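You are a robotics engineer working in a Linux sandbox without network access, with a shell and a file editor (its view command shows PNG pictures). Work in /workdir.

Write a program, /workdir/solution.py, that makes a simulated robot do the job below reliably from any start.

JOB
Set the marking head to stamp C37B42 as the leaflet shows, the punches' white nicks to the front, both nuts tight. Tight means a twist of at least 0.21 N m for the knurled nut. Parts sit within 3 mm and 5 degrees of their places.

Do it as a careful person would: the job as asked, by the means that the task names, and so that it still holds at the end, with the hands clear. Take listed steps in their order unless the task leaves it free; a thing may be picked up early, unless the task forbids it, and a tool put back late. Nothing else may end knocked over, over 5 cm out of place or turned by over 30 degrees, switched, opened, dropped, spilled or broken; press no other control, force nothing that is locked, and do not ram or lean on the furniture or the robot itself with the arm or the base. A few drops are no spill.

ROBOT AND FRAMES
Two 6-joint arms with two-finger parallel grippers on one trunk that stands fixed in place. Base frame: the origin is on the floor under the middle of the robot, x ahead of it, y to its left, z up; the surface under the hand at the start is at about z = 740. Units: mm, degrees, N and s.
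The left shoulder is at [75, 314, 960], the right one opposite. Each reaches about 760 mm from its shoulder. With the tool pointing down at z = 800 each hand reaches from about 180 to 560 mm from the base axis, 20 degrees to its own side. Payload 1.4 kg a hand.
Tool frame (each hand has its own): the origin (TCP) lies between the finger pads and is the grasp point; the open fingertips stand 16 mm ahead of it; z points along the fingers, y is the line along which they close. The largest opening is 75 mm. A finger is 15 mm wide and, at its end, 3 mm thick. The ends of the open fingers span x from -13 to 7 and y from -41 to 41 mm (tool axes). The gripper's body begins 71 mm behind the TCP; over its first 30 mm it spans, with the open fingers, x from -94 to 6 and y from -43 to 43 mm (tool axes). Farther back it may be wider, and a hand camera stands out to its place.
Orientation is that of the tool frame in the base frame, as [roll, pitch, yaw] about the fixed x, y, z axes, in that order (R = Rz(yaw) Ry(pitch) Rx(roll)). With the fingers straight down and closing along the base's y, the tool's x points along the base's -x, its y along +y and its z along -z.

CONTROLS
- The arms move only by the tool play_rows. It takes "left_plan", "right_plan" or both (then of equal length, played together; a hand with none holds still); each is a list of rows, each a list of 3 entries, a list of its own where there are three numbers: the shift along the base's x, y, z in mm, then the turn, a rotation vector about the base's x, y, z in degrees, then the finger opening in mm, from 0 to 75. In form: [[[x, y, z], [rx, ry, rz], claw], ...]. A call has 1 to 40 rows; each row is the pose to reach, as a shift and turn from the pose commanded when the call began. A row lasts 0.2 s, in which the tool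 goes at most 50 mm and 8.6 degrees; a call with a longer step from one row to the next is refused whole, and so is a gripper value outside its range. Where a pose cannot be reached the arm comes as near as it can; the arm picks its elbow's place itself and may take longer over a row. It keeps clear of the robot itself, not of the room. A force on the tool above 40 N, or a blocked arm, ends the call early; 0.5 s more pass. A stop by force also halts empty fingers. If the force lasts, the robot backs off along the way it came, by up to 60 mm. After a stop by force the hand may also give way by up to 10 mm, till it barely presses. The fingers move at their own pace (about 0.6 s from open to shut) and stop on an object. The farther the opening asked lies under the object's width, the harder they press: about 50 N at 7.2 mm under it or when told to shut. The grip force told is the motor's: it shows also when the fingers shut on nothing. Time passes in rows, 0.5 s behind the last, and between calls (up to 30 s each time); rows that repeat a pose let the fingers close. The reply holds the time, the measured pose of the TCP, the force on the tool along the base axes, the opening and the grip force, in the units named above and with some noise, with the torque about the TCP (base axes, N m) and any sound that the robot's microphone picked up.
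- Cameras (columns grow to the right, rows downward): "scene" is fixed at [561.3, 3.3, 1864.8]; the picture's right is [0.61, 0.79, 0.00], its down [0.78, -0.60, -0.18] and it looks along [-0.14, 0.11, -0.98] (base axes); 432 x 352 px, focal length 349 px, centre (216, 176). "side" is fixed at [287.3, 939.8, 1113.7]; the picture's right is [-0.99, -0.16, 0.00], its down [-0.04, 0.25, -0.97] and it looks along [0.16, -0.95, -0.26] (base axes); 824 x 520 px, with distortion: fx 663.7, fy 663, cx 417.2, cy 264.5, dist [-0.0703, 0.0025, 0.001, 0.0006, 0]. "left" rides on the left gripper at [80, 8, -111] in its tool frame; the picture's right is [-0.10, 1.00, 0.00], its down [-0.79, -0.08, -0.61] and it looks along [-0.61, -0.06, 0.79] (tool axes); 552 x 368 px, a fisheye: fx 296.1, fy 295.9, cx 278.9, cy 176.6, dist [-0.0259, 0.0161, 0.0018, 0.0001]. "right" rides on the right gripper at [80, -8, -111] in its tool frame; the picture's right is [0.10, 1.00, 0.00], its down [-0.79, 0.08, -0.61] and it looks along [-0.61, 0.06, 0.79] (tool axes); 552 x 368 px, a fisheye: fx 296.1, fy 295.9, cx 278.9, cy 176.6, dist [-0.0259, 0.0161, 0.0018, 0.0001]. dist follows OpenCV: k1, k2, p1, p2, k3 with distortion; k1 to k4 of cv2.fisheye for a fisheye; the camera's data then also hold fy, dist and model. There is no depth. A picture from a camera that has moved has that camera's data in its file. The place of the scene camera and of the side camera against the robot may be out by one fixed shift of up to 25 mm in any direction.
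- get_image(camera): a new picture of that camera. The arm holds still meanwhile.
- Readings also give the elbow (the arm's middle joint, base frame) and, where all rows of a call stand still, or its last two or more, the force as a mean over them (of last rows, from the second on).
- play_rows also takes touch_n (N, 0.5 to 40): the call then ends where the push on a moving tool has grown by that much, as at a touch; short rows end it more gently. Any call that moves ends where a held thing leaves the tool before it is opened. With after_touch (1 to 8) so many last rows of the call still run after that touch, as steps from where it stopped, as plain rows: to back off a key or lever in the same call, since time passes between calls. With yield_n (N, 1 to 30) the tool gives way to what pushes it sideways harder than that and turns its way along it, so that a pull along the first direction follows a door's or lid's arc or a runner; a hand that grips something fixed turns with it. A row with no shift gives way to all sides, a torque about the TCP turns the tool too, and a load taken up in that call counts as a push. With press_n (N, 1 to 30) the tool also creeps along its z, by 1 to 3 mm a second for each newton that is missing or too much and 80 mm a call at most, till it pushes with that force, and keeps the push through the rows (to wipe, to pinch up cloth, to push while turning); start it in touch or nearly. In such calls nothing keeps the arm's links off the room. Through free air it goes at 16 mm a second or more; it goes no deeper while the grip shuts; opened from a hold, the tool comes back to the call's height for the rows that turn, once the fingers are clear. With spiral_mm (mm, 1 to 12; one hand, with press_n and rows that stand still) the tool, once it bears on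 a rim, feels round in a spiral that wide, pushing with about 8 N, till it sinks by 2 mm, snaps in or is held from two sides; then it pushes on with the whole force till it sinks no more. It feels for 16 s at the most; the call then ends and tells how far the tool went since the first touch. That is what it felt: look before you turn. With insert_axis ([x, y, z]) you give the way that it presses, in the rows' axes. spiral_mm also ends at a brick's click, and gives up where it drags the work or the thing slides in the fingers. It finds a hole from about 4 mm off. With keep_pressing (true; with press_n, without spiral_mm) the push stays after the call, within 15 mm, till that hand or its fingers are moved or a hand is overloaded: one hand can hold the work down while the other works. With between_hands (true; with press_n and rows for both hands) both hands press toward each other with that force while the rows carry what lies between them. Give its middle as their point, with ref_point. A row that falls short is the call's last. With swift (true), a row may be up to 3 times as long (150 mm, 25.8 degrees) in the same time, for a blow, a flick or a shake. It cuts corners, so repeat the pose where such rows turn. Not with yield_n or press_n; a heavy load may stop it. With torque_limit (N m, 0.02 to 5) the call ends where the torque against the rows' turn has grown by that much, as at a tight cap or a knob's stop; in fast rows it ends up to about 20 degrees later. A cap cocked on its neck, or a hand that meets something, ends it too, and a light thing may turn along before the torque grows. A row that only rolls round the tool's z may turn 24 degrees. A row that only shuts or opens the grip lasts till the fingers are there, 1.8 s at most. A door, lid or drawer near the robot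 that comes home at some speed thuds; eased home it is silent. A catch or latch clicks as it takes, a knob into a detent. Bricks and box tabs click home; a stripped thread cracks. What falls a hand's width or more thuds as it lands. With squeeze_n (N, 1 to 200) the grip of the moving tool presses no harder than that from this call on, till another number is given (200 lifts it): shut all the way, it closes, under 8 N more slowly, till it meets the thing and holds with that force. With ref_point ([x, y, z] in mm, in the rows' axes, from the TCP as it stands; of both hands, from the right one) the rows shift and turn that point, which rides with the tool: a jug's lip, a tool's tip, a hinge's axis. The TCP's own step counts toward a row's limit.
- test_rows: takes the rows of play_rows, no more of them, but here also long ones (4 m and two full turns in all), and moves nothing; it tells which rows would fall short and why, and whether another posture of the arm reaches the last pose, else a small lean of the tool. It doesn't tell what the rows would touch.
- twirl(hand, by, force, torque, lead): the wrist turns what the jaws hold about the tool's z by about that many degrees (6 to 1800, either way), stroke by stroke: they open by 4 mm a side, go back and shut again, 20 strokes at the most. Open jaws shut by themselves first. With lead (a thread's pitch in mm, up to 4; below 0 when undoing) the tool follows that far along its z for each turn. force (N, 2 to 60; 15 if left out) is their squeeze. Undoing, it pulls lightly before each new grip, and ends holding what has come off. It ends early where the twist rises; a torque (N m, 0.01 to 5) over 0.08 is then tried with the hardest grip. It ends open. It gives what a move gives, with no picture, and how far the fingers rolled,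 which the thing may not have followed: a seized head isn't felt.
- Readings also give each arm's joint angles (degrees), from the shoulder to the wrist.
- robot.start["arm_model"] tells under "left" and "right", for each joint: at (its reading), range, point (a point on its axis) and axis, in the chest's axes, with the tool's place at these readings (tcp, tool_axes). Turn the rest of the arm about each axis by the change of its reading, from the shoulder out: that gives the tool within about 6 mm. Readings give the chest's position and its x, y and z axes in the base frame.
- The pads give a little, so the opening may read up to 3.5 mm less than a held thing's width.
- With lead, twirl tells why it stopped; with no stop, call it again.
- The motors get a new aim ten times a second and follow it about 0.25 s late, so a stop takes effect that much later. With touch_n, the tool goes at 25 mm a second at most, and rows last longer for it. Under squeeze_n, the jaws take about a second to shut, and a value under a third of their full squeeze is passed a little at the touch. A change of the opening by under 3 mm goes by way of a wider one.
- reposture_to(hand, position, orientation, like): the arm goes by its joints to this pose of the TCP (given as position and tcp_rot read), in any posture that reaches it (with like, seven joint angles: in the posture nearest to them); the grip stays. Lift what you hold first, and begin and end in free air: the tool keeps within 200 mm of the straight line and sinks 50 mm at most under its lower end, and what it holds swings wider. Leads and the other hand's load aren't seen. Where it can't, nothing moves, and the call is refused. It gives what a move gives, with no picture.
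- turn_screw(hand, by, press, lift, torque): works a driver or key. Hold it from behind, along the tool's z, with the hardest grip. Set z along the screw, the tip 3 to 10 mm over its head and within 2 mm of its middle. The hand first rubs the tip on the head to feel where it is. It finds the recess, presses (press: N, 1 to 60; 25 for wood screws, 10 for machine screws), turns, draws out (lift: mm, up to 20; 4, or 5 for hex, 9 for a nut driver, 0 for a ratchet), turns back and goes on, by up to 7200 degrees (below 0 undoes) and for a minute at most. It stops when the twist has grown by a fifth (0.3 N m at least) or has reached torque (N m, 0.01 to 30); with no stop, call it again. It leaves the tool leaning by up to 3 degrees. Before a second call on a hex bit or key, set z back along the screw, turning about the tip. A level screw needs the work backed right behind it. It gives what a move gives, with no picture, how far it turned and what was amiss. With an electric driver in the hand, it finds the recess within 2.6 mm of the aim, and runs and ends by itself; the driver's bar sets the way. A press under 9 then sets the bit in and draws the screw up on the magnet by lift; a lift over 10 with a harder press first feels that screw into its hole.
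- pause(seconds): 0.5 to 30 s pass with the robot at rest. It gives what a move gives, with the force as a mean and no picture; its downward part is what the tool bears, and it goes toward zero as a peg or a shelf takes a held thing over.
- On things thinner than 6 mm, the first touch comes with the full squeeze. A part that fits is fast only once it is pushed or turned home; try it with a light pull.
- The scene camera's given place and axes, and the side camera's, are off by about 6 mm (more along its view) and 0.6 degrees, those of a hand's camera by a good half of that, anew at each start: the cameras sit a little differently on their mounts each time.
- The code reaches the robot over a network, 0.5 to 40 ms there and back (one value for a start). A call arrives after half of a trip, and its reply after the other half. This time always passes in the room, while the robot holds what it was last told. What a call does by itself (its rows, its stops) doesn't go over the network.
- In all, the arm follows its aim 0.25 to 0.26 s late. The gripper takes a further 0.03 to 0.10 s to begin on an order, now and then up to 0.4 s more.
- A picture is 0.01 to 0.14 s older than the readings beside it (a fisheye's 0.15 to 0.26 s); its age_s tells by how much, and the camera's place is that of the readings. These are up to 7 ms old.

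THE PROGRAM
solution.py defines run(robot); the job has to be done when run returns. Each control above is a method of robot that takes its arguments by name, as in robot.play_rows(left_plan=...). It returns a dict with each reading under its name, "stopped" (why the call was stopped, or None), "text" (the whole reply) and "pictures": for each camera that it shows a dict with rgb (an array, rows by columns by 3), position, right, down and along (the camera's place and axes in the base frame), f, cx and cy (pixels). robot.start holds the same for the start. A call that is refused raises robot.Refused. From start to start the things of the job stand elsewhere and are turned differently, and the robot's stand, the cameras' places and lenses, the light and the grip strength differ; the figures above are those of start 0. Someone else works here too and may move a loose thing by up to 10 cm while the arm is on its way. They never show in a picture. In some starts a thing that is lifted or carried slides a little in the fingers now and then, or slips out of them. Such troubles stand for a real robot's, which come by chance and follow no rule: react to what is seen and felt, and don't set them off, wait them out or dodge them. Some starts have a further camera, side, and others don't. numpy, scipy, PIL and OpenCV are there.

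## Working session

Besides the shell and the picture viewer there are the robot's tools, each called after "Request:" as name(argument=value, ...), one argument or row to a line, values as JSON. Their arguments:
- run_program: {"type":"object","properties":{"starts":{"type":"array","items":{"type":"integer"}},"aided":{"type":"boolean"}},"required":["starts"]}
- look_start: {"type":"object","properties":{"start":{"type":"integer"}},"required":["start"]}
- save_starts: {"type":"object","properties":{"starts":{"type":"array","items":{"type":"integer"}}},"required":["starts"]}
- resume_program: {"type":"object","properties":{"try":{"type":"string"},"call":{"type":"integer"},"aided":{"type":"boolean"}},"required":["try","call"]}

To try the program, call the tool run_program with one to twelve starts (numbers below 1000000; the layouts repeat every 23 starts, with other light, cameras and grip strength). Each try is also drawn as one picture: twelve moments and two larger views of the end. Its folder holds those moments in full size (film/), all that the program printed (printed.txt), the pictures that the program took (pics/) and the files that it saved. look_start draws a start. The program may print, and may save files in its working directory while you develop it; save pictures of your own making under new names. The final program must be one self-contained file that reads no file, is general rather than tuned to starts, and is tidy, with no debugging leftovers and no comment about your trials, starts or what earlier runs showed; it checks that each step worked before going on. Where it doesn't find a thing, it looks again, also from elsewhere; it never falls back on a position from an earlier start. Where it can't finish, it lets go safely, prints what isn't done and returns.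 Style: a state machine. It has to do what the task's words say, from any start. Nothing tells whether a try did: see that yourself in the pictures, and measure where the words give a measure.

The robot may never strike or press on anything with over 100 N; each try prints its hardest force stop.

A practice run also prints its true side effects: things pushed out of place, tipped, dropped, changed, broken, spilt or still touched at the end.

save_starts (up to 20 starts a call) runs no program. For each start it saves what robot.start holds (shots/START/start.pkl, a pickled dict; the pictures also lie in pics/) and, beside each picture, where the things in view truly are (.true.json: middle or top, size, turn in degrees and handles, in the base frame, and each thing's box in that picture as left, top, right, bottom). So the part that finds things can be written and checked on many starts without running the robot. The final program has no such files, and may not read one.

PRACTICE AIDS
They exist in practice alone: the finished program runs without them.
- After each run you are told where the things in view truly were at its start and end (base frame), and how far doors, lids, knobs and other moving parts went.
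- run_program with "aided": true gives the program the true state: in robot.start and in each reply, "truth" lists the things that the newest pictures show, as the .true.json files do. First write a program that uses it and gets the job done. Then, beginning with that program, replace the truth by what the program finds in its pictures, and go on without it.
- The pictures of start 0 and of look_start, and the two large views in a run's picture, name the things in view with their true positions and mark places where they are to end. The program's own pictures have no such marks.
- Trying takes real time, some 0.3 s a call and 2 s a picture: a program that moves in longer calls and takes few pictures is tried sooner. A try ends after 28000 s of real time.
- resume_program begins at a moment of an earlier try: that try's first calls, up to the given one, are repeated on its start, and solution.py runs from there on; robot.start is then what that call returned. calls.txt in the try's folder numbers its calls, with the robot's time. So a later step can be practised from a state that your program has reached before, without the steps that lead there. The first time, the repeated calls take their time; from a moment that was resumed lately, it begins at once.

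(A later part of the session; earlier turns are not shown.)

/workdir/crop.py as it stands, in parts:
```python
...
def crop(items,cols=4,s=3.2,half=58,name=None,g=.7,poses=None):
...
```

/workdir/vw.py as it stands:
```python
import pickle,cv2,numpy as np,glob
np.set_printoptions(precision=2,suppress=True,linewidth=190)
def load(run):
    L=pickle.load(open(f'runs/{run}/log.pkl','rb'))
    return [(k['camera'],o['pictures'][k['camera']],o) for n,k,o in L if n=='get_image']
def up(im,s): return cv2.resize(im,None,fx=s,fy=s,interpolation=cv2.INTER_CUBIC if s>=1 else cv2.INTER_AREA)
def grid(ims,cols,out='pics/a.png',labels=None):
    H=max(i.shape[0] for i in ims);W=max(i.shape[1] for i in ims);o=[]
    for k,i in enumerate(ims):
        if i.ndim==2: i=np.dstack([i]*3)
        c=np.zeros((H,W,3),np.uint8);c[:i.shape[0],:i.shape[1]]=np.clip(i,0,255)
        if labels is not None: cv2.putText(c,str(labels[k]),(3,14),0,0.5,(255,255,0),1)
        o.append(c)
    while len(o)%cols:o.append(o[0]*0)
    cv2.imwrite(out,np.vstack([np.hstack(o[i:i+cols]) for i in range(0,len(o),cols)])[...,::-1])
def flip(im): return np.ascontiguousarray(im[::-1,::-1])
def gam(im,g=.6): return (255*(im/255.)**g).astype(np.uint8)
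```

```bash
cd /workdir && cat src/f_job.py
```

```text
# ------------------------------------------------------------------ the job

LEANS = np.arange(0, 66, 3.0)
ALL_LEANS = np.arange(-54, 64, 3.0)
ANY_YAW = turn(2, np.arange(0, 360, 10))
THREAD_PITCH = 1.25
THREAD_LENGTH = 7.6
STARTING_TURN = 60  # degrees that start a nut on its thread
TIGHTENING = 0.42  # N m; twice what the job asks for
TWIST_PER_DEGREE = 0.025  # how fast the twist grows once a nut bears on the plate
PATIENCE = 12  # setbacks allowed in one step


class Handling:
    """How a kind of part is gripped and fitted."""

    def __init__(self, heels, width, play, weight, entry, release, twins, steepest, rights_itself):
        self.grasps = np.vstack([grasp(heel, LEANS) for heel in heels])
        self.leans = np.tile(LEANS, len(heels))
        self.merits = -0.025 * np.abs(self.leans - 15) - 0.7 * (np.arange(len(self.leans)) // len(LEANS))
        self.width, self.play, self.weight = width, play, weight  # play: how much wider the fingers open
        self.entry, self.release = entry, release  # heights over the seat
        self.twins = twins  # the turns that leave the part as it is
        self.steepest = steepest  # the lean from which the camera's view gets poor
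        self.rights_itself = rights_itself  # the tilt from which it falls back on its underside


HANDLING = {
    'punch': Handling([(0, 0, 28)], 16, 16, 1.1, POCKET_DEPTH, 11, turn(2, [0]), 57, 13),
    'sleeve': Handling([(0, 0, 4)], 22, 18, 0.2, STUD_HEIGHT, 3, ANY_YAW, 36, 35),
    'plate': Handling([(78.4, 0, -2.5), (78.4, 0, 1.8)], 39.2, 19, 4.3, STUD_HEIGHT - SLEEVE_HEIGHT, 10,
                      turn(2, [0, 180]), 48, 4),
    'nut': Handling([(0, 0, 3.5)], 29, 19, 0.8, STUD_HEIGHT - SLEEVE_HEIGHT - PLATE_HEIGHT, THREAD_LENGTH,
                    ANY_YAW, 30, 30)}
STEPS = ([(f'punch {sign}', pocket @ shift(0, 0, -POCKET_DEPTH)) for sign, pocket in zip(CODE, POCKETS)]
         + [('sleeve', stud) for stud in STUDS] + [('plate', shift(0, 0, HEAD_TOP + SLEEVE_HEIGHT))]
         + [('nut', stud @ shift(0, 0, SLEEVE_HEIGHT + PLATE_HEIGHT)) for stud in STUDS])


def rough_grasps(part):
    """Grasps from above on a part as it lies, in its frame, and the width that each of them meets."""
    how, grasps, widths = HANDLING[part.kind], [], []
    if part.kind == 'plate':
        return np.vstack(how.twins[:, None] @ how.grasps), np.full(2 * len(how.grasps), how.width)
    for side in ANY_YAW[::9] if part.kind == 'punch' else ANY_YAW:
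        closing = (part.pose @ side)[:3, 0]
        if abs(closing[2]) < (0.4 if part.kind == 'punch' else 0.09):
            frame, back = shift(part.middle()), unit(np.cross(EZ, closing))
            frame[:3, :3] = np.transpose([closing, back, np.cross(closing, back)])
            frame = inverse(part.pose) @ frame
            corners = apply(inverse(frame), corners_of(part.kind))
            low, high = corners[:, 2].min(), corners[:, 2].max()
            for heel in {max(z, low + 3.5) for z in (-6, high - 15)}:
                grasps.append(frame @ grasp((0, 0, heel), 0, ALL_LEANS))
                widths += [np.ptp(corners[:, 0]) if part.kind == 'punch' else how.width] * len(ALL_LEANS)
    return np.reshape(grasps, (-1, 4, 4)), np.array(widths)


class Job(Cell):
    """The state machine. Each state is a method that returns the next one; a Trouble leads to recover."""

    def __init__(self, robot):
        super().__init__(robot)
        self.steps = list(STEPS)
        self.part = self.how = self.seat = None  # the step in hand
        self.grasp = self.width = None  # how the part is to be taken
        self.goal = None  # where it is to go in the head's frame; None for a stop on the bench
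        self.stops = 0  # how often it was set down
        self.setbacks = []  # the tool's poses at which this step went wrong
        self.thread_left = 0.0

    def work(self, state):
        while state:
            try:
                state = state()
            except (Trouble, self.robot.Refused) as trouble:
                print(f'Setback: {trouble}.')
                self.setbacks.append(self.arm.tool())
                state = self.recover if len(self.setbacks) <= PATIENCE else self.give_up

    # ---- getting to know the bench

    def survey(self):
        """Finds the things roughly, then sights the head with both hands."""
        self.things, self.sightings, self.head, self.scene_shift = [], [], None, np.zeros(3)
        for arm in self.arms:
            if arm.mount is None:
                arm.picture()
        for view in self.overviews():
            for kind in ('leaflet', 'head', 'block', 'plate', 'sleeve', 'nut'):
                if not self.all(kind):
                    for pose in spot(view, kind, self.solids())[:2]:
                        self.add(kind, pose)
            if self.all('head'):
                break
        else:
            raise Trouble('the marking head is not in sight')
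        self.head = self.all('head')[0]
        rough = place_of(self.head.pose)
        for arm in self.arms[::-1]:
            self.meet_head(arm)
        self.head.seen = True
        self.scene_shift = (place_of(self.head.pose) - rough) * [1, 1, 0]
        for thing in self.things:
            if thing is not self.head:
                thing.pose = shift(self.scene_shift) @ thing.pose
        return self.read_punches

    def read_punches(self):
        """Reads the labels in the type block from the front, from more places till they are beyond doubt."""
        block = self.seek('block')
        punches = self.riders(block)
        scores = np.zeros((len(punches), len(SIGNS)))
        for arm, tool in self.reading_places(block):
            self.reach(arm, tool, WIDE_OPEN)
            view = arm.picture()
            if not self.locate(arm, view, block, 20):
                raise Trouble('the type block is not where it was')
            scores += [sign_scores(view, punch.pose @ LABEL, self.solids(punch)) for punch in punches]
            signs = linear_sum_assignment(-scores)[1]
            own = scores[:, signs].diagonal()
            swaps = own[:, None] + own - scores[:, signs] - scores[:, signs].T + np.eye(len(signs))
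            say('read', ''.join(SIGNS[k] for k in signs), own.min(), swaps.min())  # DEV
            if own.min() > 0.5 and swaps.min() > 0.15:
                for punch, sign in zip(punches, signs):
                    punch.name = f'punch {SIGNS[sign]}'
                return self.find
        raise Trouble('the punches cannot be read')

    # ---- fetching a part

    def find(self):
        if not self.steps:
            return self.finish
        name, self.seat = self.steps[0]
        self.part = self.last_handled = self.seek(name)
        self.how = HANDLING[self.part.kind]
        return self.plan if lean_of(self.part.pose) < 25 else self.plan_detour

    def merits(self, tools, gap, rise, solids, to_see=None):
        """How well each arm can work at the tool poses; it shuns those that have led to a setback."""
        merits = []
        for arm in self.arms:
            ease = self.ease(arm, tools, gap, rise, solids)
            merit = np.where(ease > 0, ease - 0.002 * np.abs(solve_joints(arm.hand, tools)[0][..., 5]), -np.inf)
            merits.append(merit - 2 * ~self.in_sight(arm, tools, to_see) if to_see else merit)
        for failed in self.setbacks:
            alike = (tools[..., :3, :3] * failed[:3, :3]).sum((-1, -2)) > 2.97
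            merits -= 0.3 * alike * (norm(place_of(tools) - place_of(failed)) < 70) + np.zeros_like(merits)
        return np.array(merits)

    def taking_merits(self, tools, width):
        part = self.part
        sunk = shift(0, 0, max(TABLE - apply(part.pose, corners_of(part.kind))[:, 2].min(), 0))
        return self.merits(sunk @ tools, width + self.how.play, 50, self.solids(part), None if part.on else part)

    def fitting_merits(self, goals, grasps):
        how = self.how
        beside = self.all('punch') if self.part.kind in ('punch', 'plate') else []
        turns = turn(2, [0, -STARTING_TURN / 2, -STARTING_TURN] if self.part.kind == 'nut' else [0])
        tools = self.head.pose @ goals[:, None] @ turns[:, None, None] @ shift(0, 0, how.release) @ grasps
        return self.merits(tools, how.width + 8, how.entry - how.release + 25, self.solids(self.part, *beside)).min(1)

    def plan(self):
        """Chooses arm, grasp and the part's turn at both ends, if one grasp serves for both."""
        part, how = self.part, self.how
        sources, goals = part.pose @ how.twins, self.seat @ how.twins
        here = self.taking_merits(sources[:, None] @ how.grasps, how.width)
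        there = self.fitting_merits(goals, how.grasps)
        total = np.where(how.leans <= how.steepest + 9 * self.stops, here.max(1) + there.max(1) + how.merits, -np.inf)
        if total.max() < -self.stops - 0.3 * len(self.setbacks):
            return self.plan_detour
        which, best = np.unravel_index(total.argmax(), total.shape)
        self.arm, self.grasp, self.width = self.arms[which], how.grasps[best], how.width
        part.pose, self.goal = sources[here[which, :, best].argmax()], goals[there[which, :, best].argmax()]
        say('plan', part.name, self.arm.hand, 'direct', 'lean', how.leans[best], best // len(LEANS), 'merit', here.max(1)[which, best], there.max(1)[which, best], place_of(part.pose), round(yaw_of(part.pose) + 90), round(yaw_of(self.goal)))  # DEV
        return self.take

    def plan_detour(self):
        """Chooses a grasp that will do to set the part down in a better place, or a better way up."""
        part = self.part
        grasps, widths = rough_grasps(part)
        from_top = lean_of(grasps @ TOOL_DOWN)
        if part.kind == 'sleeve':
            from_top = np.minimum(from_top, 180 - from_top)
        merits = np.full((2, len(grasps)), -np.inf)
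        for width in set(widths):
            merits[:, widths == width] = self.taking_merits(part.pose @ grasps[widths == width], width)
        merits -= (0.015 if lean_of(part.pose) < 25 else 0.12) * np.abs(from_top - 10)
        if self.stops > PATIENCE or not np.isfinite(merits).any():
            part.seen = False
            raise Trouble(f'neither arm can take the {part.name}')
        which, best = np.unravel_index(merits.argmax(), merits.shape)
        self.arm, self.grasp, self.width, self.goal = self.arms[which], grasps[best], widths[best], None
        say('plan', part.name, self.arm.hand, 'detour', 'lean', ALL_LEANS[best % len(ALL_LEANS)], 'from top', from_top[best], 'merit', merits.max(), place_of(part.pose))  # DEV
        return self.take

    def holding(self):
        return abs(self.arm.gap - self.width + 1) < 3

    def keep_eye_on(self, unsure):
        """Finds the part anew on the way to it, unless it is screened from the camera."""
        arm, part = self.arm, self.part
        if part.on or self.in_sight(arm, arm.tool(), part):
            if not self.locate(arm, arm.picture(), part, unsure):
                raise Trouble(f'the {part.name} is not where it was')

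    def take(self):
        """Closes in on the part, looking on the way, grips it and lifts it."""
        arm, part = self.arm, self.part
        self.reach(arm, shift(0, 0, 38) @ part.pose @ self.grasp, self.width + self.how.play)
        self.keep_eye_on(18)
        arm.settle(shift(0, 0, 24) @ part.pose @ self.grasp, 2.5, 6)
        for _ in range(3):
            arm.settle(part.pose @ self.grasp, 1.5, 1.5, tries=4)
            self.keep_eye_on(5)
            error = between(inverse(self.grasp), inverse(arm.tool()) @ part.pose)
            if norm(error[:3]) < 3:
                break
        arm.set_fingers(0)
        say('take', FITS[-1][4:6], place_of(part.pose), 'error', error, 'gap', arm.gap)  # DEV
        if not self.holding():
            part.fallen = True
            raise Trouble(f'the fingers missed the {part.name}')
        grip = nudged(inverse(self.grasp), error * [1, 0, 1, 0, 1, 0])
        arm.hold(part, grip, self.how.weight, middle_of(part.kind, grip))
        arm.glide(shift(0, 0, 50) @ part.pose @ self.grasp, 5)
        self.lift_off(part)
        return self.put_aside if self.goal is None else self.bring

    def put_aside(self):
        """Sets the part down on the bench: upright and facing the robot, as far as this grip allows."""
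        arm, part = self.arm, self.part
        turned = rested(part.kind, np.vstack(ANY_YAW[:, None] @ grasp((0, 0, 0), ALL_LEANS)) @ arm.grip)
        places = np.array([self.free_place(part, y) for y in (0, 220 * SIDE[arm.hand])])
        poses = places[:, None] @ turned
        tilt, off = lean_of(poses), np.abs(yaw_of(inverse(self.head.pose) @ poses[..., None, :, :] @ self.how.twins)).min(-1)
        if part.kind == 'sleeve':
            tilt = np.minimum(tilt, 180 - tilt)
        worth = np.where(tilt < self.how.rights_itself, 12 - 0.15 * tilt - 0.015 * off - [[0], [0.8]], -0.15 * np.abs(tilt - 88))
        tools = shift(0, 0, TABLE + 2 - places[0, 2, 3]) @ poses @ inverse(arm.grip)
        worth += self.merits(tools, self.width + 16, 40, self.solids())[self.arms.index(arm)]
        worth += np.minimum(clearance(shift(0, 0, 20) @ tools, apply(arm.grip, corners_of(part.kind)), self.solids()) - 12, 0)
        if not np.isfinite(worth).any():
            raise Trouble(f'the {part.name} cannot be set down')
        pose = poses[np.unravel_index(worth.argmax(), worth.shape)]
        say('aside', place_of(pose), 'tilt', lean_of(pose), 'yaw', yaw_of(pose), 'tool lean', lean_of(pose @ inverse(arm.grip) @ TOOL_DOWN), worth.max())  # DEV
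        self.reach(arm, shift(0, 0, 25) @ pose @ inverse(arm.grip))
        arm.press(shift(0, 0, np.full(5, -4.0)) @ pose @ inverse(arm.grip), 0.8, arm.weight_at)
        part.pose, part.fallen = pose, lean_of(pose) > 3 or lean_of(arm.grip @ TOOL_DOWN) > 57 or bool(self.setbacks)
        self.stops += 1
        self.let_go(self.width + 16)
        return self.find

    # ---- fitting it

    def over(self, x, y, z, yaw=0.0):
        """The tool's pose(s) with the held part so far from its goal."""
        return self.head.pose @ self.goal @ shift(x, y, z) @ turn(2, yaw) @ inverse(self.arm.grip)

    def astray(self):
        """The held part's pose in its goal's frame."""
        return inverse(self.head.pose @ self.goal) @ self.arm.part()

    def height(self):
        """How high the held part stands over its goal; for the plate, at the higher of its holes."""
        ends = lattice([-82, 82] if self.part.kind == 'plate' else [0], [0], [0])
        return apply(self.astray(), ends)[:, 2].max()

    def look_in_hand(self):
        """Sights the head, and how the part lies in the fingers."""
        arm, model = self.arm, MODELS[self.part.kind]
        view = arm.picture()
        if not self.holding():
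            raise Trouble(f'the {self.part.name} slipped from the fingers')
        self.sight_head(arm, view)
        s = FITS[-1][4:6]  # DEV
        pose, solids = arm.part(), self.solids()

        def merit(fit):
            label = sign_scores(view, fit.pose @ LABEL, (), self.part.name[-1]) if self.part.kind == 'punch' else []
            return np.mean([fit.share, *label]) - 0.008 * norm(between(pose, fit.pose))

        fit, slid = (view.fit(model, pose, spread, solids, (4, 3, 2)) for spread in (FIRM, GRIPPED))
        if merit(slid) < 0.8:
            slides = lattice(span(12, 1.5), [0], span(12, 1.5), [0], span(15, 5), [0]).reshape(-1, 3)
            nudges = (slides @ arm.tool()[:3, :3].T).reshape(-1, 6)
            slid = max(slid, view.search(model, pose, nudges, GRIPPED, solids, tries=8, judge=merit), key=merit)
        if merit(slid) > max(merit(fit) + 0.1, 0.65):
            say('SLID', merit(fit), merit(slid), between(pose, slid.pose))  # DEV
            fit = slid
        say('look', s, 'part', fit.share, fit.count, six_of(inverse(arm.part()) @ fit.pose), 'rel', six_of(self.astray())); _note(view, model, fit, solids)  # DEV
        if fit.good(0.5, 15):
            arm.grip = inverse(arm.tool()) @ fit.pose

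    def can_fit(self):
        """Whether the seat can be reached with the part as it now lies in the fingers."""
        merits = self.fitting_merits(self.goal[None], inverse(self.arm.grip))
        unchanged = norm(between(inverse(self.grasp), self.arm.grip)) < 6
        return unchanged or np.isfinite(merits[self.arms.index(self.arm)]).any()

    def bring(self):
        if self.can_fit():
            self.reach(self.arm, self.over(0, 0, self.how.entry + 25))
            self.look_in_hand()
        return self.insert if self.can_fit() else self.put_aside

    def insert(self):
        """Bears lightly on the entry, in ever wider circles, till the part goes in."""
        arm, how = self.arm, self.how
        for radius in (2, 3, 3, 4, 5, 6):
            arm.settle(self.over(0, 0, how.entry + 8))
            self.look_in_hand()
            if self.feel(0, 1.3) or self.feel(radius, 1.8):
                if self.part.kind != 'nut':
                    arm.glide(self.over(*place_of(self.astray())[:2], how.release), 2.5, 1.2)
                    say('in', self.height() - how.release)  # DEV
                    if self.height() < how.release + 3.5:
                        return self.release
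                elif self.start_thread():
                    return self.release
            else:
                self.look_in_hand()
                self.rest_on_entry()
        self.goal = None
        raise Trouble(f'the {self.part.name} does not go in')

    def feel(self, radius, force):
        share = np.linspace(0, 1, 24 if radius else 7)
        way = radius * np.sin(np.pi * share) * np.exp(5j * np.pi * share)
        self.arm.press(self.over(way.real, way.imag, self.how.entry - 2), force, place_of(self.arm.grip))
        say('feel', radius, six_of(self.astray()), 'depth', self.how.entry - self.height())  # DEV
        depth = self.how.entry - self.height()
        return 0.1 < depth < 4 if self.part.kind == 'nut' else depth > 3

    def rest_on_entry(self):
        """The camera tells the part's distance least well; the height at which it rests corrects that."""
        arm = self.arm
        ray = unit(place_of(arm.grip) - place_of(arm.mount))
        slope = arm.tool()[2, :3] @ ray
        arm.grip = shift(ray * np.clip(self.how.entry - self.height(), -3, 3) * slope / (slope ** 2 + 0.15)) @ arm.grip

    def start_thread(self):
        """Turns the nut on a little, and tries with a light pull whether the thread has taken."""
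        arm, (x, y, z) = self.arm, place_of(self.astray())
        arm.press(self.over(x, y, z, np.linspace(0, -STARTING_TURN, 14)), 2.0, place_of(arm.grip))
        z = self.height()
        arm.press(self.over(x, y, np.full(5, z + 2), -STARTING_TURN), -1.5, place_of(arm.grip))
        say('pull', z, self.height())  # DEV
        return self.height() < z + 2.5 and abs(z - THREAD_LENGTH) < 2.5

    def let_go(self, opening):
        arm = self.arm
        arm.hold(None)
        arm.set_fingers(opening)
        arm.glide(shift(0, 0, 30) @ arm.tool_at(arm.aim), 4)

    def release(self):
        self.part.seat, self.part.on, self.part.pose = self.seat, self.head, self.head.pose @ self.seat
        self.thread_left = THREAD_LENGTH if self.part.kind == 'nut' else 0
        self.let_go(self.width + (4 if self.part.kind == 'punch' else 10))
        return self.check

    def stands(self, arm):
        """The fitted part's pose in its seat's frame, as a new picture shows; None if it is not there."""
        part, view = self.part, arm.picture()
        if not self.sight_head(arm, view):
            return None
        seat, solids = self.head.pose @ self.seat, self.solids(part)
        if part.kind == 'punch':
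            say('stands', part.name, sign_scores(view, seat @ LABEL, solids, part.name[-1]))  # DEV
            return np.eye(4) if sign_scores(view, seat @ LABEL, solids, part.name[-1]) > 0.7 else None
        nudges = lattice([0], [0], np.arange(0, self.how.entry + 2, 1.0), [0], [0], [0])
        fit = view.search(MODELS[part.kind], seat, nudges, SEATED, solids)
        pose = inverse(seat) @ fit.pose
        say('stands', part.name, fit.share, fit.count, pose[2, 3], norm(pose[:2, 3]))  # DEV
        return pose if fit.good(0.55, 25) and norm(pose[:2, 3]) < 3 else None

    def check(self):
        """Sees whether the part sits as it should, if need be from other sides."""
        part, others = self.part, self.viewpoints(self.part)
        pose = self.stands(self.arm)
        for arm, tool in itertools.islice(others, 3):
            if pose is not None and pose[2, 3] < self.thread_left + 2.2:
                break
            self.reach(arm, tool, WIDE_OPEN)
            pose = self.stands(arm)
        if pose is not None and pose[2, 3] < self.thread_left + 2.2:
            return self.screw if self.thread_left else self.tick_off
        if pose is not None and part.kind == 'nut' and pose[2, 3] < THREAD_LENGTH + 1:
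            self.thread_left = pose[2, 3]
        else:
            part.pose = self.head.pose @ self.seat @ (np.eye(4) if pose is None else pose)
            part.seat, part.fallen = None, True
        raise Trouble(f'the {part.name} is not in its place')

    def tick_off(self):
        self.steps.pop(0)
        self.part.home = True
        self.part, self.stops, self.setbacks = None, 0, []
        return self.find

    # ---- running a nut down

    def best_stroke(self):
        """The arm and grasp that turn the nut farthest in one stroke, with the first and last yaw."""
        yaws, options = span(150, 5), []
        poses = self.head.pose @ self.seat @ turn(2, yaws)
        for arm in self.arms:
            easy = self.ease(arm, poses[:, None] @ self.how.grasps, self.width + self.how.play, 35, self.solids(self.part)) > 0.4
            for k, lean in enumerate(LEANS):
                bounds = np.flatnonzero(np.diff(np.r_[0, easy[:, k], 0])).reshape(-1, 2)
                options += [(yaws[end - 1] - yaws[first] - 2 * lean, arm, self.how.grasps[k], yaws[end - 1], yaws[first])
                            for first, end in bounds if end - first > 6]
        if not options:
            raise Trouble('neither arm can turn the nut')
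        return max(options, key=lambda option: option[0])[1:]

    def screw(self):
        """Turns the nut stroke by stroke; the last turn goes in small steps, till the twist is there."""
        self.arm, self.grasp, first, last = self.best_stroke()
        arm, opening = self.arm, self.width + self.how.play
        say('screw', arm.hand, lean_of(self.grasp @ TOOL_DOWN), first, last)  # DEV

        def at(yaw, height):
            return self.head.pose @ self.seat @ shift(0, 0, max(height, 0)) @ turn(2, yaw) @ self.grasp

        def swing(start, end, height):
            return arm.joints_for(at(np.linspace(start, end, int(abs(end - start) / 7) + 2)[1:], height))

        self.reach(arm, at(first, 35), opening)
        for _ in range(int(4000 / (first - last))):
            pose = self.stands(arm)
            if pose is not None:
                self.thread_left += 0.4 * np.clip(pose[2, 3] - 0.7 - self.thread_left, -1, 0.4)
            height = self.thread_left
            arm.settle(at(first, height), 2.0, 2.5)
            arm.set_fingers(0)
            if not self.holding():
                raise Trouble('the fingers missed the nut')
            yaw, twist = first, 0.0
            loose_till = first - (height - 0.9) / THREAD_PITCH * 360
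            while yaw > last and twist < TIGHTENING:
                onward = max(min(loose_till, yaw - 2 - (TIGHTENING - twist) / TWIST_PER_DEGREE), last)
                arm.play(swing(yaw, onward, height))
                self.thread_left = max(self.thread_left - (yaw - onward) / 360 * THREAD_PITCH, 0.1)
                yaw, twist = onward, arm.twist()
                if twist > .1: say('twist', yaw, twist, TAP.last[arm.hand + '_wrist_torque'][2], arm.gap, self.thread_left)  # DEV
            if twist >= TIGHTENING:
                self.thread_left = 0
                self.let_go(opening)
                return self.check
            arm.set_fingers(opening)
            arm.play(swing(yaw, first, height + 1), 1.0)
        raise Trouble('the nut does not come tight')

    # ---- setbacks and the end

    def recover(self):
        """Backs the hand out, and takes the step up where it now stands."""
        arm, part = self.arm, self.part
        if arm.held and not self.holding():
            if arm.gap > 5:
                self.width, self.goal = arm.gap + 1, None
            else:
                if norm((place_of(arm.part()) - place_of(part.pose))[:2]) > 20:
                    self.lift_off(part)
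                    part.pose = lying(part.kind, *place_of(arm.part())[:2], yaw_of(arm.part()))
                part.fallen = True
                arm.hold(None)
        for each in self.arms:
            self.back_out(each)
        if not self.all('punch') or any(punch.name == 'punch' for punch in self.all('punch')):
            return self.read_punches if self.head and self.head.seen else self.survey
        if arm.held:
            return self.put_aside if self.goal is None else self.bring
        return self.check if part and part.seat is not None else self.find

    def finish(self):
        for arm in self.arms:
            self.park(arm)
        print(f'The head is set to {CODE}, and both nuts are tight.')

    def give_up(self):
        """Puts down what is held, takes the hands away and tells what is left to do."""
        actions = [self.put_aside] if self.arm.held else []
        actions += [lambda arm=arm, act=act: act(arm) for arm in self.arms for act in (self.back_out, self.park)]
        for action in actions:
            try:
                action()
            except (Trouble, self.robot.Refused) as trouble:
                print(f'Setback: {trouble}.')
        print('Not done: ' + (', '.join(name for name, _ in self.steps) or 'parking the hands') + '.')


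def run(robot):
    job = Job(robot)
    job.work(job.survey)
```

```bash
cd /workdir && cat devtail.py && echo ------- && cat mk.sh && echo ------ && cat exp4.py && echo ------ && cat plan_test.py && echo ------ && cat mo.py && echo ------ && cat mo2.py && echo ----- && cat cases.py && echo ---- && cat rp.py && ls
```

```text
# ======================= development only =======================
import pickle, time, os, copy
np.set_printoptions(precision=2, suppress=True, linewidth=200)
class Tap:
    def __init__(s, robot):
        s.r = robot; s.start = robot.start; s.Refused = robot.Refused; s.n = 0; s.log = []; s.t = 0; s.pics = 0; s.truth = None
        os.makedirs('v', exist_ok=True)
    def __reduce__(s): return (str, ('tap',))
    def __getattr__(s, name):
        def call(**k):
            o = getattr(s.r, name)(**k); s.n += 1; s.t = o.get('time', s.t); s.truth = o.get('truth')
            e = dict(o)
            if o.get('pictures'):
                e['pictures'] = {c: {a: b for a, b in p.items() if a != 'rgb'} for c, p in o['pictures'].items()}
                for c, p in o['pictures'].items(): cv2.imwrite(f'v/{s.n}.png', p['rgb'][..., ::-1]); s.pics += 1
            s.log.append((s.n, name, k, e)); s.last = o
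            return o
        return call
TAP = None; FITS = []
def _f(x):
    if isinstance(x, (float, np.floating)): return f'{x:.2f}'.rstrip('0').rstrip('.') if abs(x) < 1 else f'{x:.1f}'
    if isinstance(x, (np.ndarray, tuple, list)): return '[' + ' '.join(_f(y) for y in x) + ']'
    return str(x)
def say(*a): print(f'{TAP.n} {TAP.t:.0f}s', *map(_f, a), file=open('dev.txt', 'a'))
_fit, _search = View.fit, View.search
def _note(view, model, f, solids):
    E = model(view.eye(f.pose)).moved(f.pose); E = E[view.shows(E.points, solids)]
    FITS.append((TAP.n, getattr(model, '__name__', '?'), view.pose.copy(), f.pose, f.share, f.count, np.float32(view.project(E.points))))
def fit2(self, model, pose, spread, solids=(), *a, **k):
    f = _fit(self, model, pose, spread, solids, *a, **k)
    if not getattr(self, 'busy', 0): _note(self, model, f, solids)
    return f
def search2(self, model, pose, nudges, spread, solids=(), *a, **k):
    self.busy = 1; f = _search(self, model, pose, nudges, spread, solids, *a, **k); self.busy = 0; _note(self, model, f, solids); return f
View.fit, View.search = fit2, search2
def run(robot):
    global TAP
    TAP = Tap(robot); t0 = time.time()
    try: dev(TAP)
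    except Exception:
        import traceback; say('CRASH', ''.join(traceback.format_exc().splitlines(True)[-12:])); print('CRASH')
    finally:
        pickle.dump((TAP.log, FITS), open('log.pkl', 'wb')); say('real', round(time.time() - t0), 'cpu', round(time.process_time()), 'pics', TAP.pics)
def start_no():
    import re
    return int(re.findall(r'start(\d+)', os.getcwd())[-1])
def tr(word): return [(t['centre'], t['yaw'], t['tilt']) for t in (TAP.truth or []) if word in t['name']]
class _P(pickle.Pickler):
    def persistent_id(s, o):
        if isinstance(o, Tap): return 'TAP'
        if isinstance(o, type) and globals().get(o.__name__) is o and o.__module__ == __name__: return o.__name__
class _U(pickle.Unpickler):
    def persistent_load(s, k): return globals()[k]
def keep(job, name):
    os.makedirs('st', exist_ok=True); _P(open(f'st/{TAP.n:04d}_{name}.pkl', 'wb')).dump(job)
def restore(path):
    job = _U(open('/workdir/runs/' + path, 'rb')).load(); TAP.n = int(os.path.basename(path)[:4])
    if getattr(job, 'part', None): job.how = HANDLING[job.part.kind]
    return job, getattr(job, os.path.basename(path)[5:-4], None)
def watch(*names):
    for name in names:
        def wrap(f, name=name):
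            def g(self): keep(self, name); return f(self)
            g.__name__ = name
            return g
        setattr(Job, name, wrap(getattr(Job, name)))
-------
cd /workdir; cat src/*.py devtail.py ${1:-exp4.py} > solution.py; python -c "import solution"
------
watch('find', 'plan', 'bring', 'insert', 'screw', 'recover', 'check')
_print = print
def print(*a, **k):
    if 'file' not in k:
        say('PRINT', *a)
        if a[0].startswith('Setback'):
            if getattr(JOB, 'part', None):
                word = {'punch C': 'letter c', 'punch 3': 'three', 'punch 7': 'seven', 'punch B': 'letter b', 'punch 4': 'four', 'punch 2': 'two'}.get(JOB.part.name, JOB.part.name)
                say('TRUTH', tr(word))
            return
    _print(*a, **k)
def dev(robot):
    global JOB
    JOB = Job(robot)
    JOB.work(JOB.survey)
------
"offline kinematic walk through the planner: no robot, perfect knowledge"
from re_ import *
import sys,time
G=lib.__dict__
LOG=[]
def say(*a):
    if a[0] in('plan','aside'): LOG.append(a)
G['say']=say;G['FITS']=[[0]*7]
class FArm(Arm):
    def play(s,path,tremor=0,torque=0,opening=None):
        s.aim=s.q=np.asarray(path)[-1]
        if opening is not None: s.opening=s.gap=opening if opening else J.width-1
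    def take_command(s): pass
class FJob(Job):
    def keep_eye_on(s,u): pass
    def look_in_hand(s): pass
    def confirm(s,t):
        next(s.viewpoints(t)); 
        if t.fallen: t.pose=settle(t)
        t.seen=True;t.fallen=False;return True
    def insert(s): s.arm.glide(s.over(0,0,s.how.release)); return s.release
    def check(s):
        if s.part.kind=='nut': a,g,f,l=s.best_stroke(); LOG.append(('screw',a.hand,f-l))
        return s.tick_off
def settle(t):
    p=t.pose;tilt=lean_of(p)
    if t.kind=='sleeve' and tilt>90: p=p@shift(0,0,16)@turn(0,180);tilt=180-tilt
    lim={'punch':(20,160),'sleeve':(53,127),'nut':(78,110),'plate':(80,100)}[t.kind]
    to=0 if tilt<lim[0] else 90 if tilt<lim[1] else 180
    ax=unit(np.cross(EZ,p[:3,2]));m=middle_of(t.kind,p)
    return squared(t.kind,shift(m[0],m[1],740)@rested(t.kind,pose_of(np.r_[0,0,0,ax*(to-tilt)])@p))
def make(i):
    global J
    r=R0(start(i));r.Refused=KeyError;J=j=FJob(r);j.arms=[FArm(r,h) for h in SIDE];j.arm=j.arms[0]
    for a in j.arms: a.mount=shift(80,8*SIDE[a.hand],-111)
    T=truth(i);N={t['name']:t for t in T};b=(np.array(N['letter b punch']['centre'])+N['figure three punch']['centre'])[:2]/2
    j.head=Thing('head',true_head(f'start{i}'));blk=Thing('block',lying('block',*b,N['letter b punch']['yaw']))
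    L=pickle.load(open('scene.pkl','rb'))[i]['leaflet'];pl=Thing('plate',lying('plate',*N['stripper plate']['centre'][:2],N['stripper plate']['yaw']))
    j.things=[j.head,blk,Thing('leaflet',lying('leaflet',*L)),pl,Thing('rest',pl.pose@shift(0,0,-14),on=pl)]
    for sg,p in zip('78BCH12345',BLOCK_PLACES): t=Thing('punch',blk.pose@p,on=blk);t.name='punch '+sg;j.things.append(t)
    for t in T:
        for k in('sleeve','nut'):
            if k in t['name']: j.things.append(Thing(k,lying(k,*t['centre'][:2])))
    j.scene_shift=np.ones(3);LOG.clear();return j
def text():
    o=''
    for a in LOG:
        if a[0]=='plan': o+=f" {a[1][-1] if 'punch' in a[1] else a[1][:2]}:{a[2][0]}{'' if a[3]=='direct' else '~'}{a[5]:.0f}"+('!' if a[3]=='direct' and min(a[8],a[9])<.4 else '')
        elif a[0]=='aside': o+=f">({a[1][0]:.0f},{a[1][1]:.0f},t{a[3]:.0f})"
        else: o+=f"[{a[1][0]}{a[2]:.0f}]"
    return o
def go(j):
    G['print']=lambda s: LOG.append(('screw',' ',0)) or (ERR.append(s) if 'is set' not in s and s not in ERR else 0)
    ERR.clear();j.work(j.find);return text().replace('[ 0]','')+' '+' '.join(ERR)[:150]
ERR=[]
if __name__=='__main__':
    for i in range(int(sys.argv[1]),int(sys.argv[2])): t0=time.time();print(i,go(make(i)),round(time.time()-t0))
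------
from rp import *
import sys,time
def trial(run,key,ns,draw_=None):
    j=state(run,ns[0]);out=[];lib.say=lambda *a:out.append(a);W=j.head.pose@inverse(true_head(run));c=apply(W,np.array([key[1]]))[0]
    p=j.part;p.seat=None;j.lift_off(p);p.pose=lying(p.kind,c[0]+13,c[1]-9)
    for t in j.things:
        if t.seat is not None: t.on=j.head
    for a in j.arms: a.held=None
    anchor=min([j.head]+j.all('block'),key=lambda t:t.distance(p));V=[pic(j,run,n)[1] for n in ns]
    for v in V:
        if anchor.distance(p)<100: j.tie(v,anchor)
    t0=time.time();pose,sure=j.make_out(p,V);o=out[0]
    print(run[9:],key[0],key[2:],ns,'|',round(o[3],2),o[5],(o[6]-c).round(),*((lean_of(pose).round(),yaw_of(pose).round()) if pose is not None else ('NONE',o[7].round(),o[8].round())),sure,[np.round(x[1],1) for x in out[1:]],round(time.time()-t0),flush=True)
    return j,V,pose
if __name__=='__main__':
    C=[c for c in pickle.load(open('cases.pkl','rb')) if len(c[2])>1 or c[1][3]>30]
    for run,k,g in C[int(sys.argv[1])::2]:
        ch=[g[0]]
        while len(ch)<min(3,len(g)): ch.append(min(g,key=lambda x:max(x[1]@y[1] for y in ch)))
        trial(run,k,[n for n,_ in ch])
------
from mo import *
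def tiles(V,pose,model,s=3,half=42):
    o=[]
    for v in V:
        E=model(v.eye(pose)).moved(pose);U=v.project(E.points);c=U.mean(0)
        M=np.array([[-s,0,s*(c[0]+half)],[0,-s,s*(c[1]+half)]],float)
        im=gam(cv2.warpAffine(v.rgb,M,(int(2*s*half),)*2,flags=cv2.INTER_CUBIC),.7).copy()
        for u in U: cv2.circle(im,tuple(np.int32((M@np.r_[u,1])*16).tolist()),14,(255,0,255),-1,cv2.LINE_AA,4)
        o.append(im)
    return o
if __name__=='__main__':
    ims=[];last=[]
    lib._note=lambda v,m,f,s:last.append((f,m))
    C=pickle.load(open('cases.pkl','rb'))
    for run,ns in [('020_start21',[100,157,165]),('020_start23',[164,219,261]),('021_start17',[95,148,107]),('020_start3',[108,347,508]),('020_start12',[161,169,178]),('020_start5',[87,196,208])]:
        k=[k for r,k,g in C if r==run and g[0][0]==ns[0]][0];j,V,p=trial(run,k,ns);ims+=tiles(V,last[-1][0].pose,last[-1][1])
    grid(ims,6)
-----
from rp import *
import sys
def cases(run):
    "groups of empty-hand pictures in which a part lies still off its places"
    L,F=logof(run);used={f[0]:f[2] for f in F};out={}
    sts=sorted(int(os.path.basename(f)[:4]) for f in glob.glob(f'runs/{run}/st/*_recover.pkl'))
    if not sts: return []
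    for n,name,k,o in L:
        if name!='get_image' or k['camera']=='scene' or n<=sts[0] or n not in used: continue
        j=state(run,n)
        if j.part is None: continue
        t=true_of(o.get('truth'),j.part.name,j.part.middle())
        gap=L[n-2][3][k['camera']+'_finger_gap']
        if t is None or gap<70: continue
        a,v,T=pic(j,run,n);c=apply(j.head.pose@inverse(true_head(run)),np.array([t['centre']]))
        d=place_of(v.pose)-c[0]
        if norm(d)>330 or not v.shows(c+lattice(*[(-20,20)]*2,[0])).all(): continue
        g=out.setdefault((j.part.name,tuple(t['centre']),t['yaw'],t['tilt']),[])
        if all(unit(d)@e<.99 for _,e in g): g.append((n,unit(d)))
    return [(run,k,g) for k,g in out.items()]
if __name__=='__main__':
    C=[c for d in sorted(glob.glob('runs/02[01]_*')) for c in cases(d[5:])]
    pickle.dump(C,open('cases.pkl','wb'))
    for run,k,g in C: print(run,k,[n for n,_ in g],round(np.degrees(np.arccos(min(a@b for _,a in g for _,b in g)-1e-9))))
----
"replay: real Arm.picture on logged pictures"
from re_ import *
import functools
lib.FITS=[[0]*7]; lib._note=lambda *a:None
@functools.cache
def logof(run): return pickle.load(open(f'runs/{run}/log.pkl','rb'))
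class Rep:
    def __init__(s,run,n): s.run,s.n=run,n; s.L={l[0]:l for l in logof(run)[0]}
    def pause(s,seconds): return s.L[s.n-1][3]
    def get_image(s,camera):
        o=s.L[s.n][3];p=dict(o['pictures'][camera]);p['rgb']=cv2.imread(f'runs/{s.run}/v/{s.n}.png')[...,::-1];return {'pictures':{camera:p}}
def state(run,n,name='*'):
    f=[f for f in sorted(_g.glob(f'runs/{run}/st/*_{name}.pkl')) if int(os.path.basename(f)[:4])<n][-1]
    return _U(open(f,'rb')).load()
def pic(j,run,n):
    r=Rep(run,n);arm=j.arms[list(SIDE).index(r.L[n][2]['camera'])];arm.robot=r;return arm,arm.picture(),r.L[n][3].get('truth')
import glob as _g
from re_ import _U
arm1.py
ba0.py
ba1.pkl
ba1.py
ba2.pkl
ba2.py
base.py
cal1.py
cam.py
cases.pkl
cases.py
crop.py
dev1.py
devtail.py
ed.py
exp1.py
exp2.py
exp3.py
exp4.py
exp5.py
exp_common.py
fing.py
g.pkl
geo.py
kin.py
kin0.py
lib.py
mk.sh
mo.py
mo2.py
mont.py
nc0.pkl
nc20.pkl
nut_cache.py
nut_test.py
off.py
pics
plan_test.py
plot.py
re_.py
rp.py
runs
scene.pkl
scene_test.py
shape.py
shots
show.py
signs.pkl
solution.py
src
src_021
st.py
start0
t.py
t2.py
tab.py
vw.py
zoom.py
```

```bash
cd /workdir && for s in 17 18 33; do echo == $s; grep -n -A3 -m2 "Setback" runs/021_start$s/dev.txt | cut -c1-220; done; cat crop.py; cat re_.py; cat off.py; cat lib.py | head -20
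```

```text
== 17
12:45 70s PRINT Setback: the left arm stopped: stopped in row 12 (left hand): the held thing left the tool; the commanded pose is now the measured one.
13-45 70s TRUTH [[[461.0 241.0 769.0] -119.0 68]]
14-50 76s locate block 15 0.97 153 [-1.9 1.7 -0.81 0.34 0.29 -0.22]
15-50 76s in block 0.03
--
20:59 90s PRINT Setback: the fingers missed the punch C.
21-59 90s TRUTH [[[461.0 241.0 769.0] -119.0 68]]
22-65 100s locate block 15 0.96 153 [-2.7 1.8 -0.55 0.33 0.15 -0.17]
23-65 100s in block 0.03
== 18
12:45 70s PRINT Setback: the left arm stopped: stopped in row 15 (left hand): the held thing left the tool; the commanded pose is now the measured one.
13-45 70s TRUTH [[[521.0 335.0 769.0] -124.0 67]]
14-50 76s locate block 15 0.98 149 [0.26 0.76 -0.18 0.12 0.02 -0.07]
15-50 76s in block -0.38
--
18:50 76s PRINT Setback: neither arm can take the punch C.
19-50 76s TRUTH [[[521.0 335.0 769.0] -124.0 67]]
20-54 82s locate punch C 30 0.76 33 [-4.8 0.84 -8.8 -0.13 -0.16 -4.1]
21-54 82s PRINT Setback: neither arm can take the punch C.
== 33
19:63 106s PRINT Setback: the punch 3 is not where it was.
20-63 106s TRUTH [[[533.0 185.0 770.0] -67.0 0]]
21-68 120s locate block 30 1.0 110 [3.8 2.0 3.3 0.23 0.26 -0.21]
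22-68 120s plan punch 3 right direct lean 57.0 0 merit 0.66 0.97 [530.2 181.0 748.7] 22 0
--
45:131 247s PRINT Setback: the right arm stopped: stopped in row 15 (right hand): the held thing left the tool; the commanded pose is now the measured one.
46-131 247s TRUTH [[[493.0 169.0 769.0] -69.0 65]]
47-137 261s locate block 15 0.97 167 [4.0 -0.51 -1.3 0.12 0.22 -0.48]
48-137 261s in block 0.07
from rp import *
def crop(items,cols=4,s=3.2,half=58,name=None,g=.7,poses=None):
    "crops round the true place of the part in hand"
    ims=[]
    for k,(run,n) in enumerate(items):
        j=state(run,n);a,v,T=pic(j,run,n);t=true_of(T,name or j.part.name,j.part.middle())
        W=j.head.pose@inverse(true_head(run));c=v.project(apply(W,np.array([t['centre']])))[0] if t else v.project(j.part.middle()[None])[0]
        M=np.array([[-s,0,s*(c[0]+half)],[0,-s,s*(c[1]+half)]],float)
        ims.append(gam(cv2.warpAffine(v.rgb,M,(int(2*s*half),)*2,flags=cv2.INTER_CUBIC),g))
    grid(ims,cols,labels=[f'{r[9:]}:{n}' for r,n in items])
from off import *
import os
def say(*a): pass
class _U(pickle.Unpickler):
    def persistent_load(s,k): return None if k=='TAP' else globals()[k]
def job(run,i=-1,name='recover'):
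    f=sorted(_g.glob(f'runs/{run}/st/*_{name}.pkl'))[i]; return _U(open(f,'rb')).load()
import glob as _g, lib
lib.say=say
from lib import *
class R0:
    def __init__(s,st): s.start=st
def frames(run):
    "list of (n, hand, view(with pose as used), arm-reading reply, fits)"
    L,F=pickle.load(open(f'runs/{run}/log.pkl','rb')); last=None; out=[]
    for n,name,k,o in L:
        if 'left_position' in o: last=o
        if name=='get_image' and k['camera'] in SIDE and last is not None:
            h=k['camera']; p=dict(o['pictures'][h]); p['rgb']=cv2.imread(f'runs/{run}/v/{n}.png')[...,::-1]
            out.append((n,h,p,last,[f for f in F if f[0]==n],o.get('truth')))
    return out
def mounts(run):
    L,F=pickle.load(open(f'runs/{run}/log.pkl','rb')); i=int(run.split('start')[1]); st=start(i) if i<40 else None; out={}
    for n,name,k,o in [l for l in L if l[1]=='get_image'][:2]:
        h=k['camera']; a=Arm(R0(st),h); p=dict(o['pictures'][h]); p['rgb']=cv2.imread(f'runs/{run}/v/{n}.png')[...,::-1]
        a.find_mount(View(p)); out[h]=a.mount
    return out

def views(run):
    "n -> (view with final pose used and gripper mask, fits, hand, gap)"
    out={}
    for n,h,p,last,F,T in frames(run):
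        if F: 
            v=View(p); v.pose=F[-1][2]; out[n]=(v,F,h,last[h+'_finger_gap'])
    return out
def lines(run,word):
    return [l.split() for l in open(f'runs/{run}/dev.txt') if word in l]
WORD={'C':'letter c','3':'three','7':'seven','B':'letter b','4':'four','2':'two'}
def true_head(run):
    i=int(run.split('start')[1])%23
    return shift(555 if i in(19,22) else 505,{0:100,2:100,18:100,7:50,9:50,6:-50,13:-50,5:-100,10:-100,22:-100}.get(i,0),740)@turn(2,-90)
def events(run,word):
    "(n, name, lean) for log lines with word"
    name=None;out=[]
    for l in open(f'runs/{run}/dev.txt'):
        w=l.split()
        if len(w)<3: continue
        if w[2]=='plan': name=' '.join(w[3:5]) if w[3]=='punch' else w[3]; lean=float(w[w.index('lean')+1])
        if w[2]==word: out.append((int(w[0]),name,lean,l))
    return out
HH={'punch':22,'sleeve':8,'plate':4,'nut':7.3}
def true_of(T,name,near):
    c=[t for t in T or [] if (WORD[name[-1]] if name[:5]=='punch' else name) in t['name'] and 'rest' not in t['name']]
    return min(c,key=lambda t:norm(t['centre']-near)) if c else None
import glob as _g
exec(''.join(open(f).read() for f in sorted(_g.glob('/workdir/src/*.py'))))
from vw import *
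def draw(v,E,s=2,im=None,col=(255,0,255)):
    im=up(v.rgb,s) if im is None else im
    for u in v.project(E.points): cv2.circle(im,tuple(np.int32(((u+.5)*s-.5)*16).tolist()),14,col,-1,cv2.LINE_AA,4)
    return im
def truth(i):
    import json
    return json.load(open(f'shots/{i}/pics/000_scene.true.json'))['things']
def start(i): return pickle.load(open(f'shots/{i}/start.pkl','rb'))
```

```bash
cd /workdir && (python mo.py 0 > /tmp/mo0.txt 2>&1 & python mo.py 1 > /tmp/mo1.txt 2>&1; wait; cat /tmp/mo0.txt /tmp/mo1.txt | cut -c1-230)
```

```text
10 punch 7 (-88.0, 0) [479, 483, 487] | 0.77 8 [-0. -0. -0.] 2.0 -88.0 True [array([ 3., -2.,  0.,  5.])] 5
12 punch B (-90.0, 90) [161, 169, 178] | 0.72 1 [-1. -0.  2.] 89.0 -88.0 True [array([ 0. , -1.3,  1.7, -3. ])] 5
17 punch 3 (-84.0, 90) [156, 235, 160] | 0.8 3 [-1. -0.  0.] 91.0 -83.0 True [array([ 0., -3.,  0.,  3.])] 5
20 punch C (-90.0, 12) [112, 121, 171] | 0.78 6 [ 0.  1. -0.] 13.0 -91.0 False [array([3., 0., 0., 3.])] 4
21 punch C (-90.0, 90) [100, 157, 165] | 0.6 19 [-5. -0. -1.] NONE 89.0 90.0 False [] 4
3 punch 3 (-90.0, 90) [108, 347, 508] | 0.67 4 [2. 1. 0.] 91.0 -87.0 False [array([ 0., -2.,  1., -3.])] 5
17 punch C (-119.0, 68) [50] | 0.91 14 [ 5.  1. -1.] 74.0 -117.0 True [array([ 0., -1.,  0.,  1.])] 1
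18 punch C (-124.0, 67) [50, 54] | 0.72 1 [-1.  1.  2.] 73.0 -121.0 True [array([ 0., -2.,  0.,  2.])] 3
33 punch B (-62.0, 90) [195] | 0.8 6 [-1.  3. -3.] 94.0 -65.0 True [array([ 0. , -1. ,  0. ,  0.8])] 1
33 punch B (-109.0, 90) [272] | 0.85 19 [ 0. -4. -2.] 65.0 -108.0 True [array([ 0. , -1. ,  0. ,  0.9])] 1
10 plate (-90.0, 10) [740, 744, 748] | 0.81 1 [ 0.  1. -2.] 8.0 89.0 True [] 5
16 punch 2 (-91.0, 23) [224, 232, 247] | 0.87 14 [ 1. -0. -1.] 23.0 -90.0 False [array([3., 0., 0., 3.])] 5
19 punch 4 (-89.0, 90) [314, 318, 323] | 0.7 1 [ 2.  0. -1.] 89.0 -89.0 True [array([ 0., -1.,  2., -3.])] 5
20 punch C (-90.0, 0) [188, 259, 299] | 0.66 4 [-2.  0.  2.] 2.0 -89.0 False [array([6., 0., 0., 3.])] 4
23 punch 7 (-93.0, 90) [164, 219, 261] | 0.61 1 [-9. -2.  6.] NONE 89.0 88.0 False [] 5
5 punch C (-90.0, 15) [87, 196, 208] | 0.68 2 [-0. -0. -1.] 15.0 -90.0 False [array([ 4.,  0., -1.,  3.])] 4
17 punch C (-120.0, 55) [95, 148, 107] | 0.64 5 [ 6.  1. -4.] 67.0 4.0 False [array([0.8, 0. , 0. , 0. ])] 4
33 punch B (-69.0, 65) [137] | 0.9 22 [-3.  1. -0.] 71.0 -70.0 True [array([ 0., -1.,  0.,  1.])] 1
33 punch B (-73.0, 90) [215] | 0.77 9 [ 32. -46.   1.] 119.0 89.0 False [array([-1.,  0.,  0., -1.])] 1
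```

```bash
cd /workdir && cat vw.py | head -40; python -c "
from crop import *
crop([('021_start17',50),('021_start18',50),('021_start18',54),('021_start33',137)],cols=4,s=3,half=60)"
```

```text
import pickle,cv2,numpy as np,glob
np.set_printoptions(precision=2,suppress=True,linewidth=190)
def load(run):
    L=pickle.load(open(f'runs/{run}/log.pkl','rb'))
    return [(k['camera'],o['pictures'][k['camera']],o) for n,k,o in L if n=='get_image']
def up(im,s): return cv2.resize(im,None,fx=s,fy=s,interpolation=cv2.INTER_CUBIC if s>=1 else cv2.INTER_AREA)
def grid(ims,cols,out='pics/a.png',labels=None):
    H=max(i.shape[0] for i in ims);W=max(i.shape[1] for i in ims);o=[]
    for k,i in enumerate(ims):
        if i.ndim==2: i=np.dstack([i]*3)
        c=np.zeros((H,W,3),np.uint8);c[:i.shape[0],:i.shape[1]]=np.clip(i,0,255)
        if labels is not None: cv2.putText(c,str(labels[k]),(3,14),0,0.5,(255,255,0),1)
        o.append(c)
    while len(o)%cols:o.append(o[0]*0)
    cv2.imwrite(out,np.vstack([np.hstack(o[i:i+cols]) for i in range(0,len(o),cols)])[...,::-1])
def flip(im): return np.ascontiguousarray(im[::-1,::-1])
def gam(im,g=.6): return (255*(im/255.)**g).astype(np.uint8)
```

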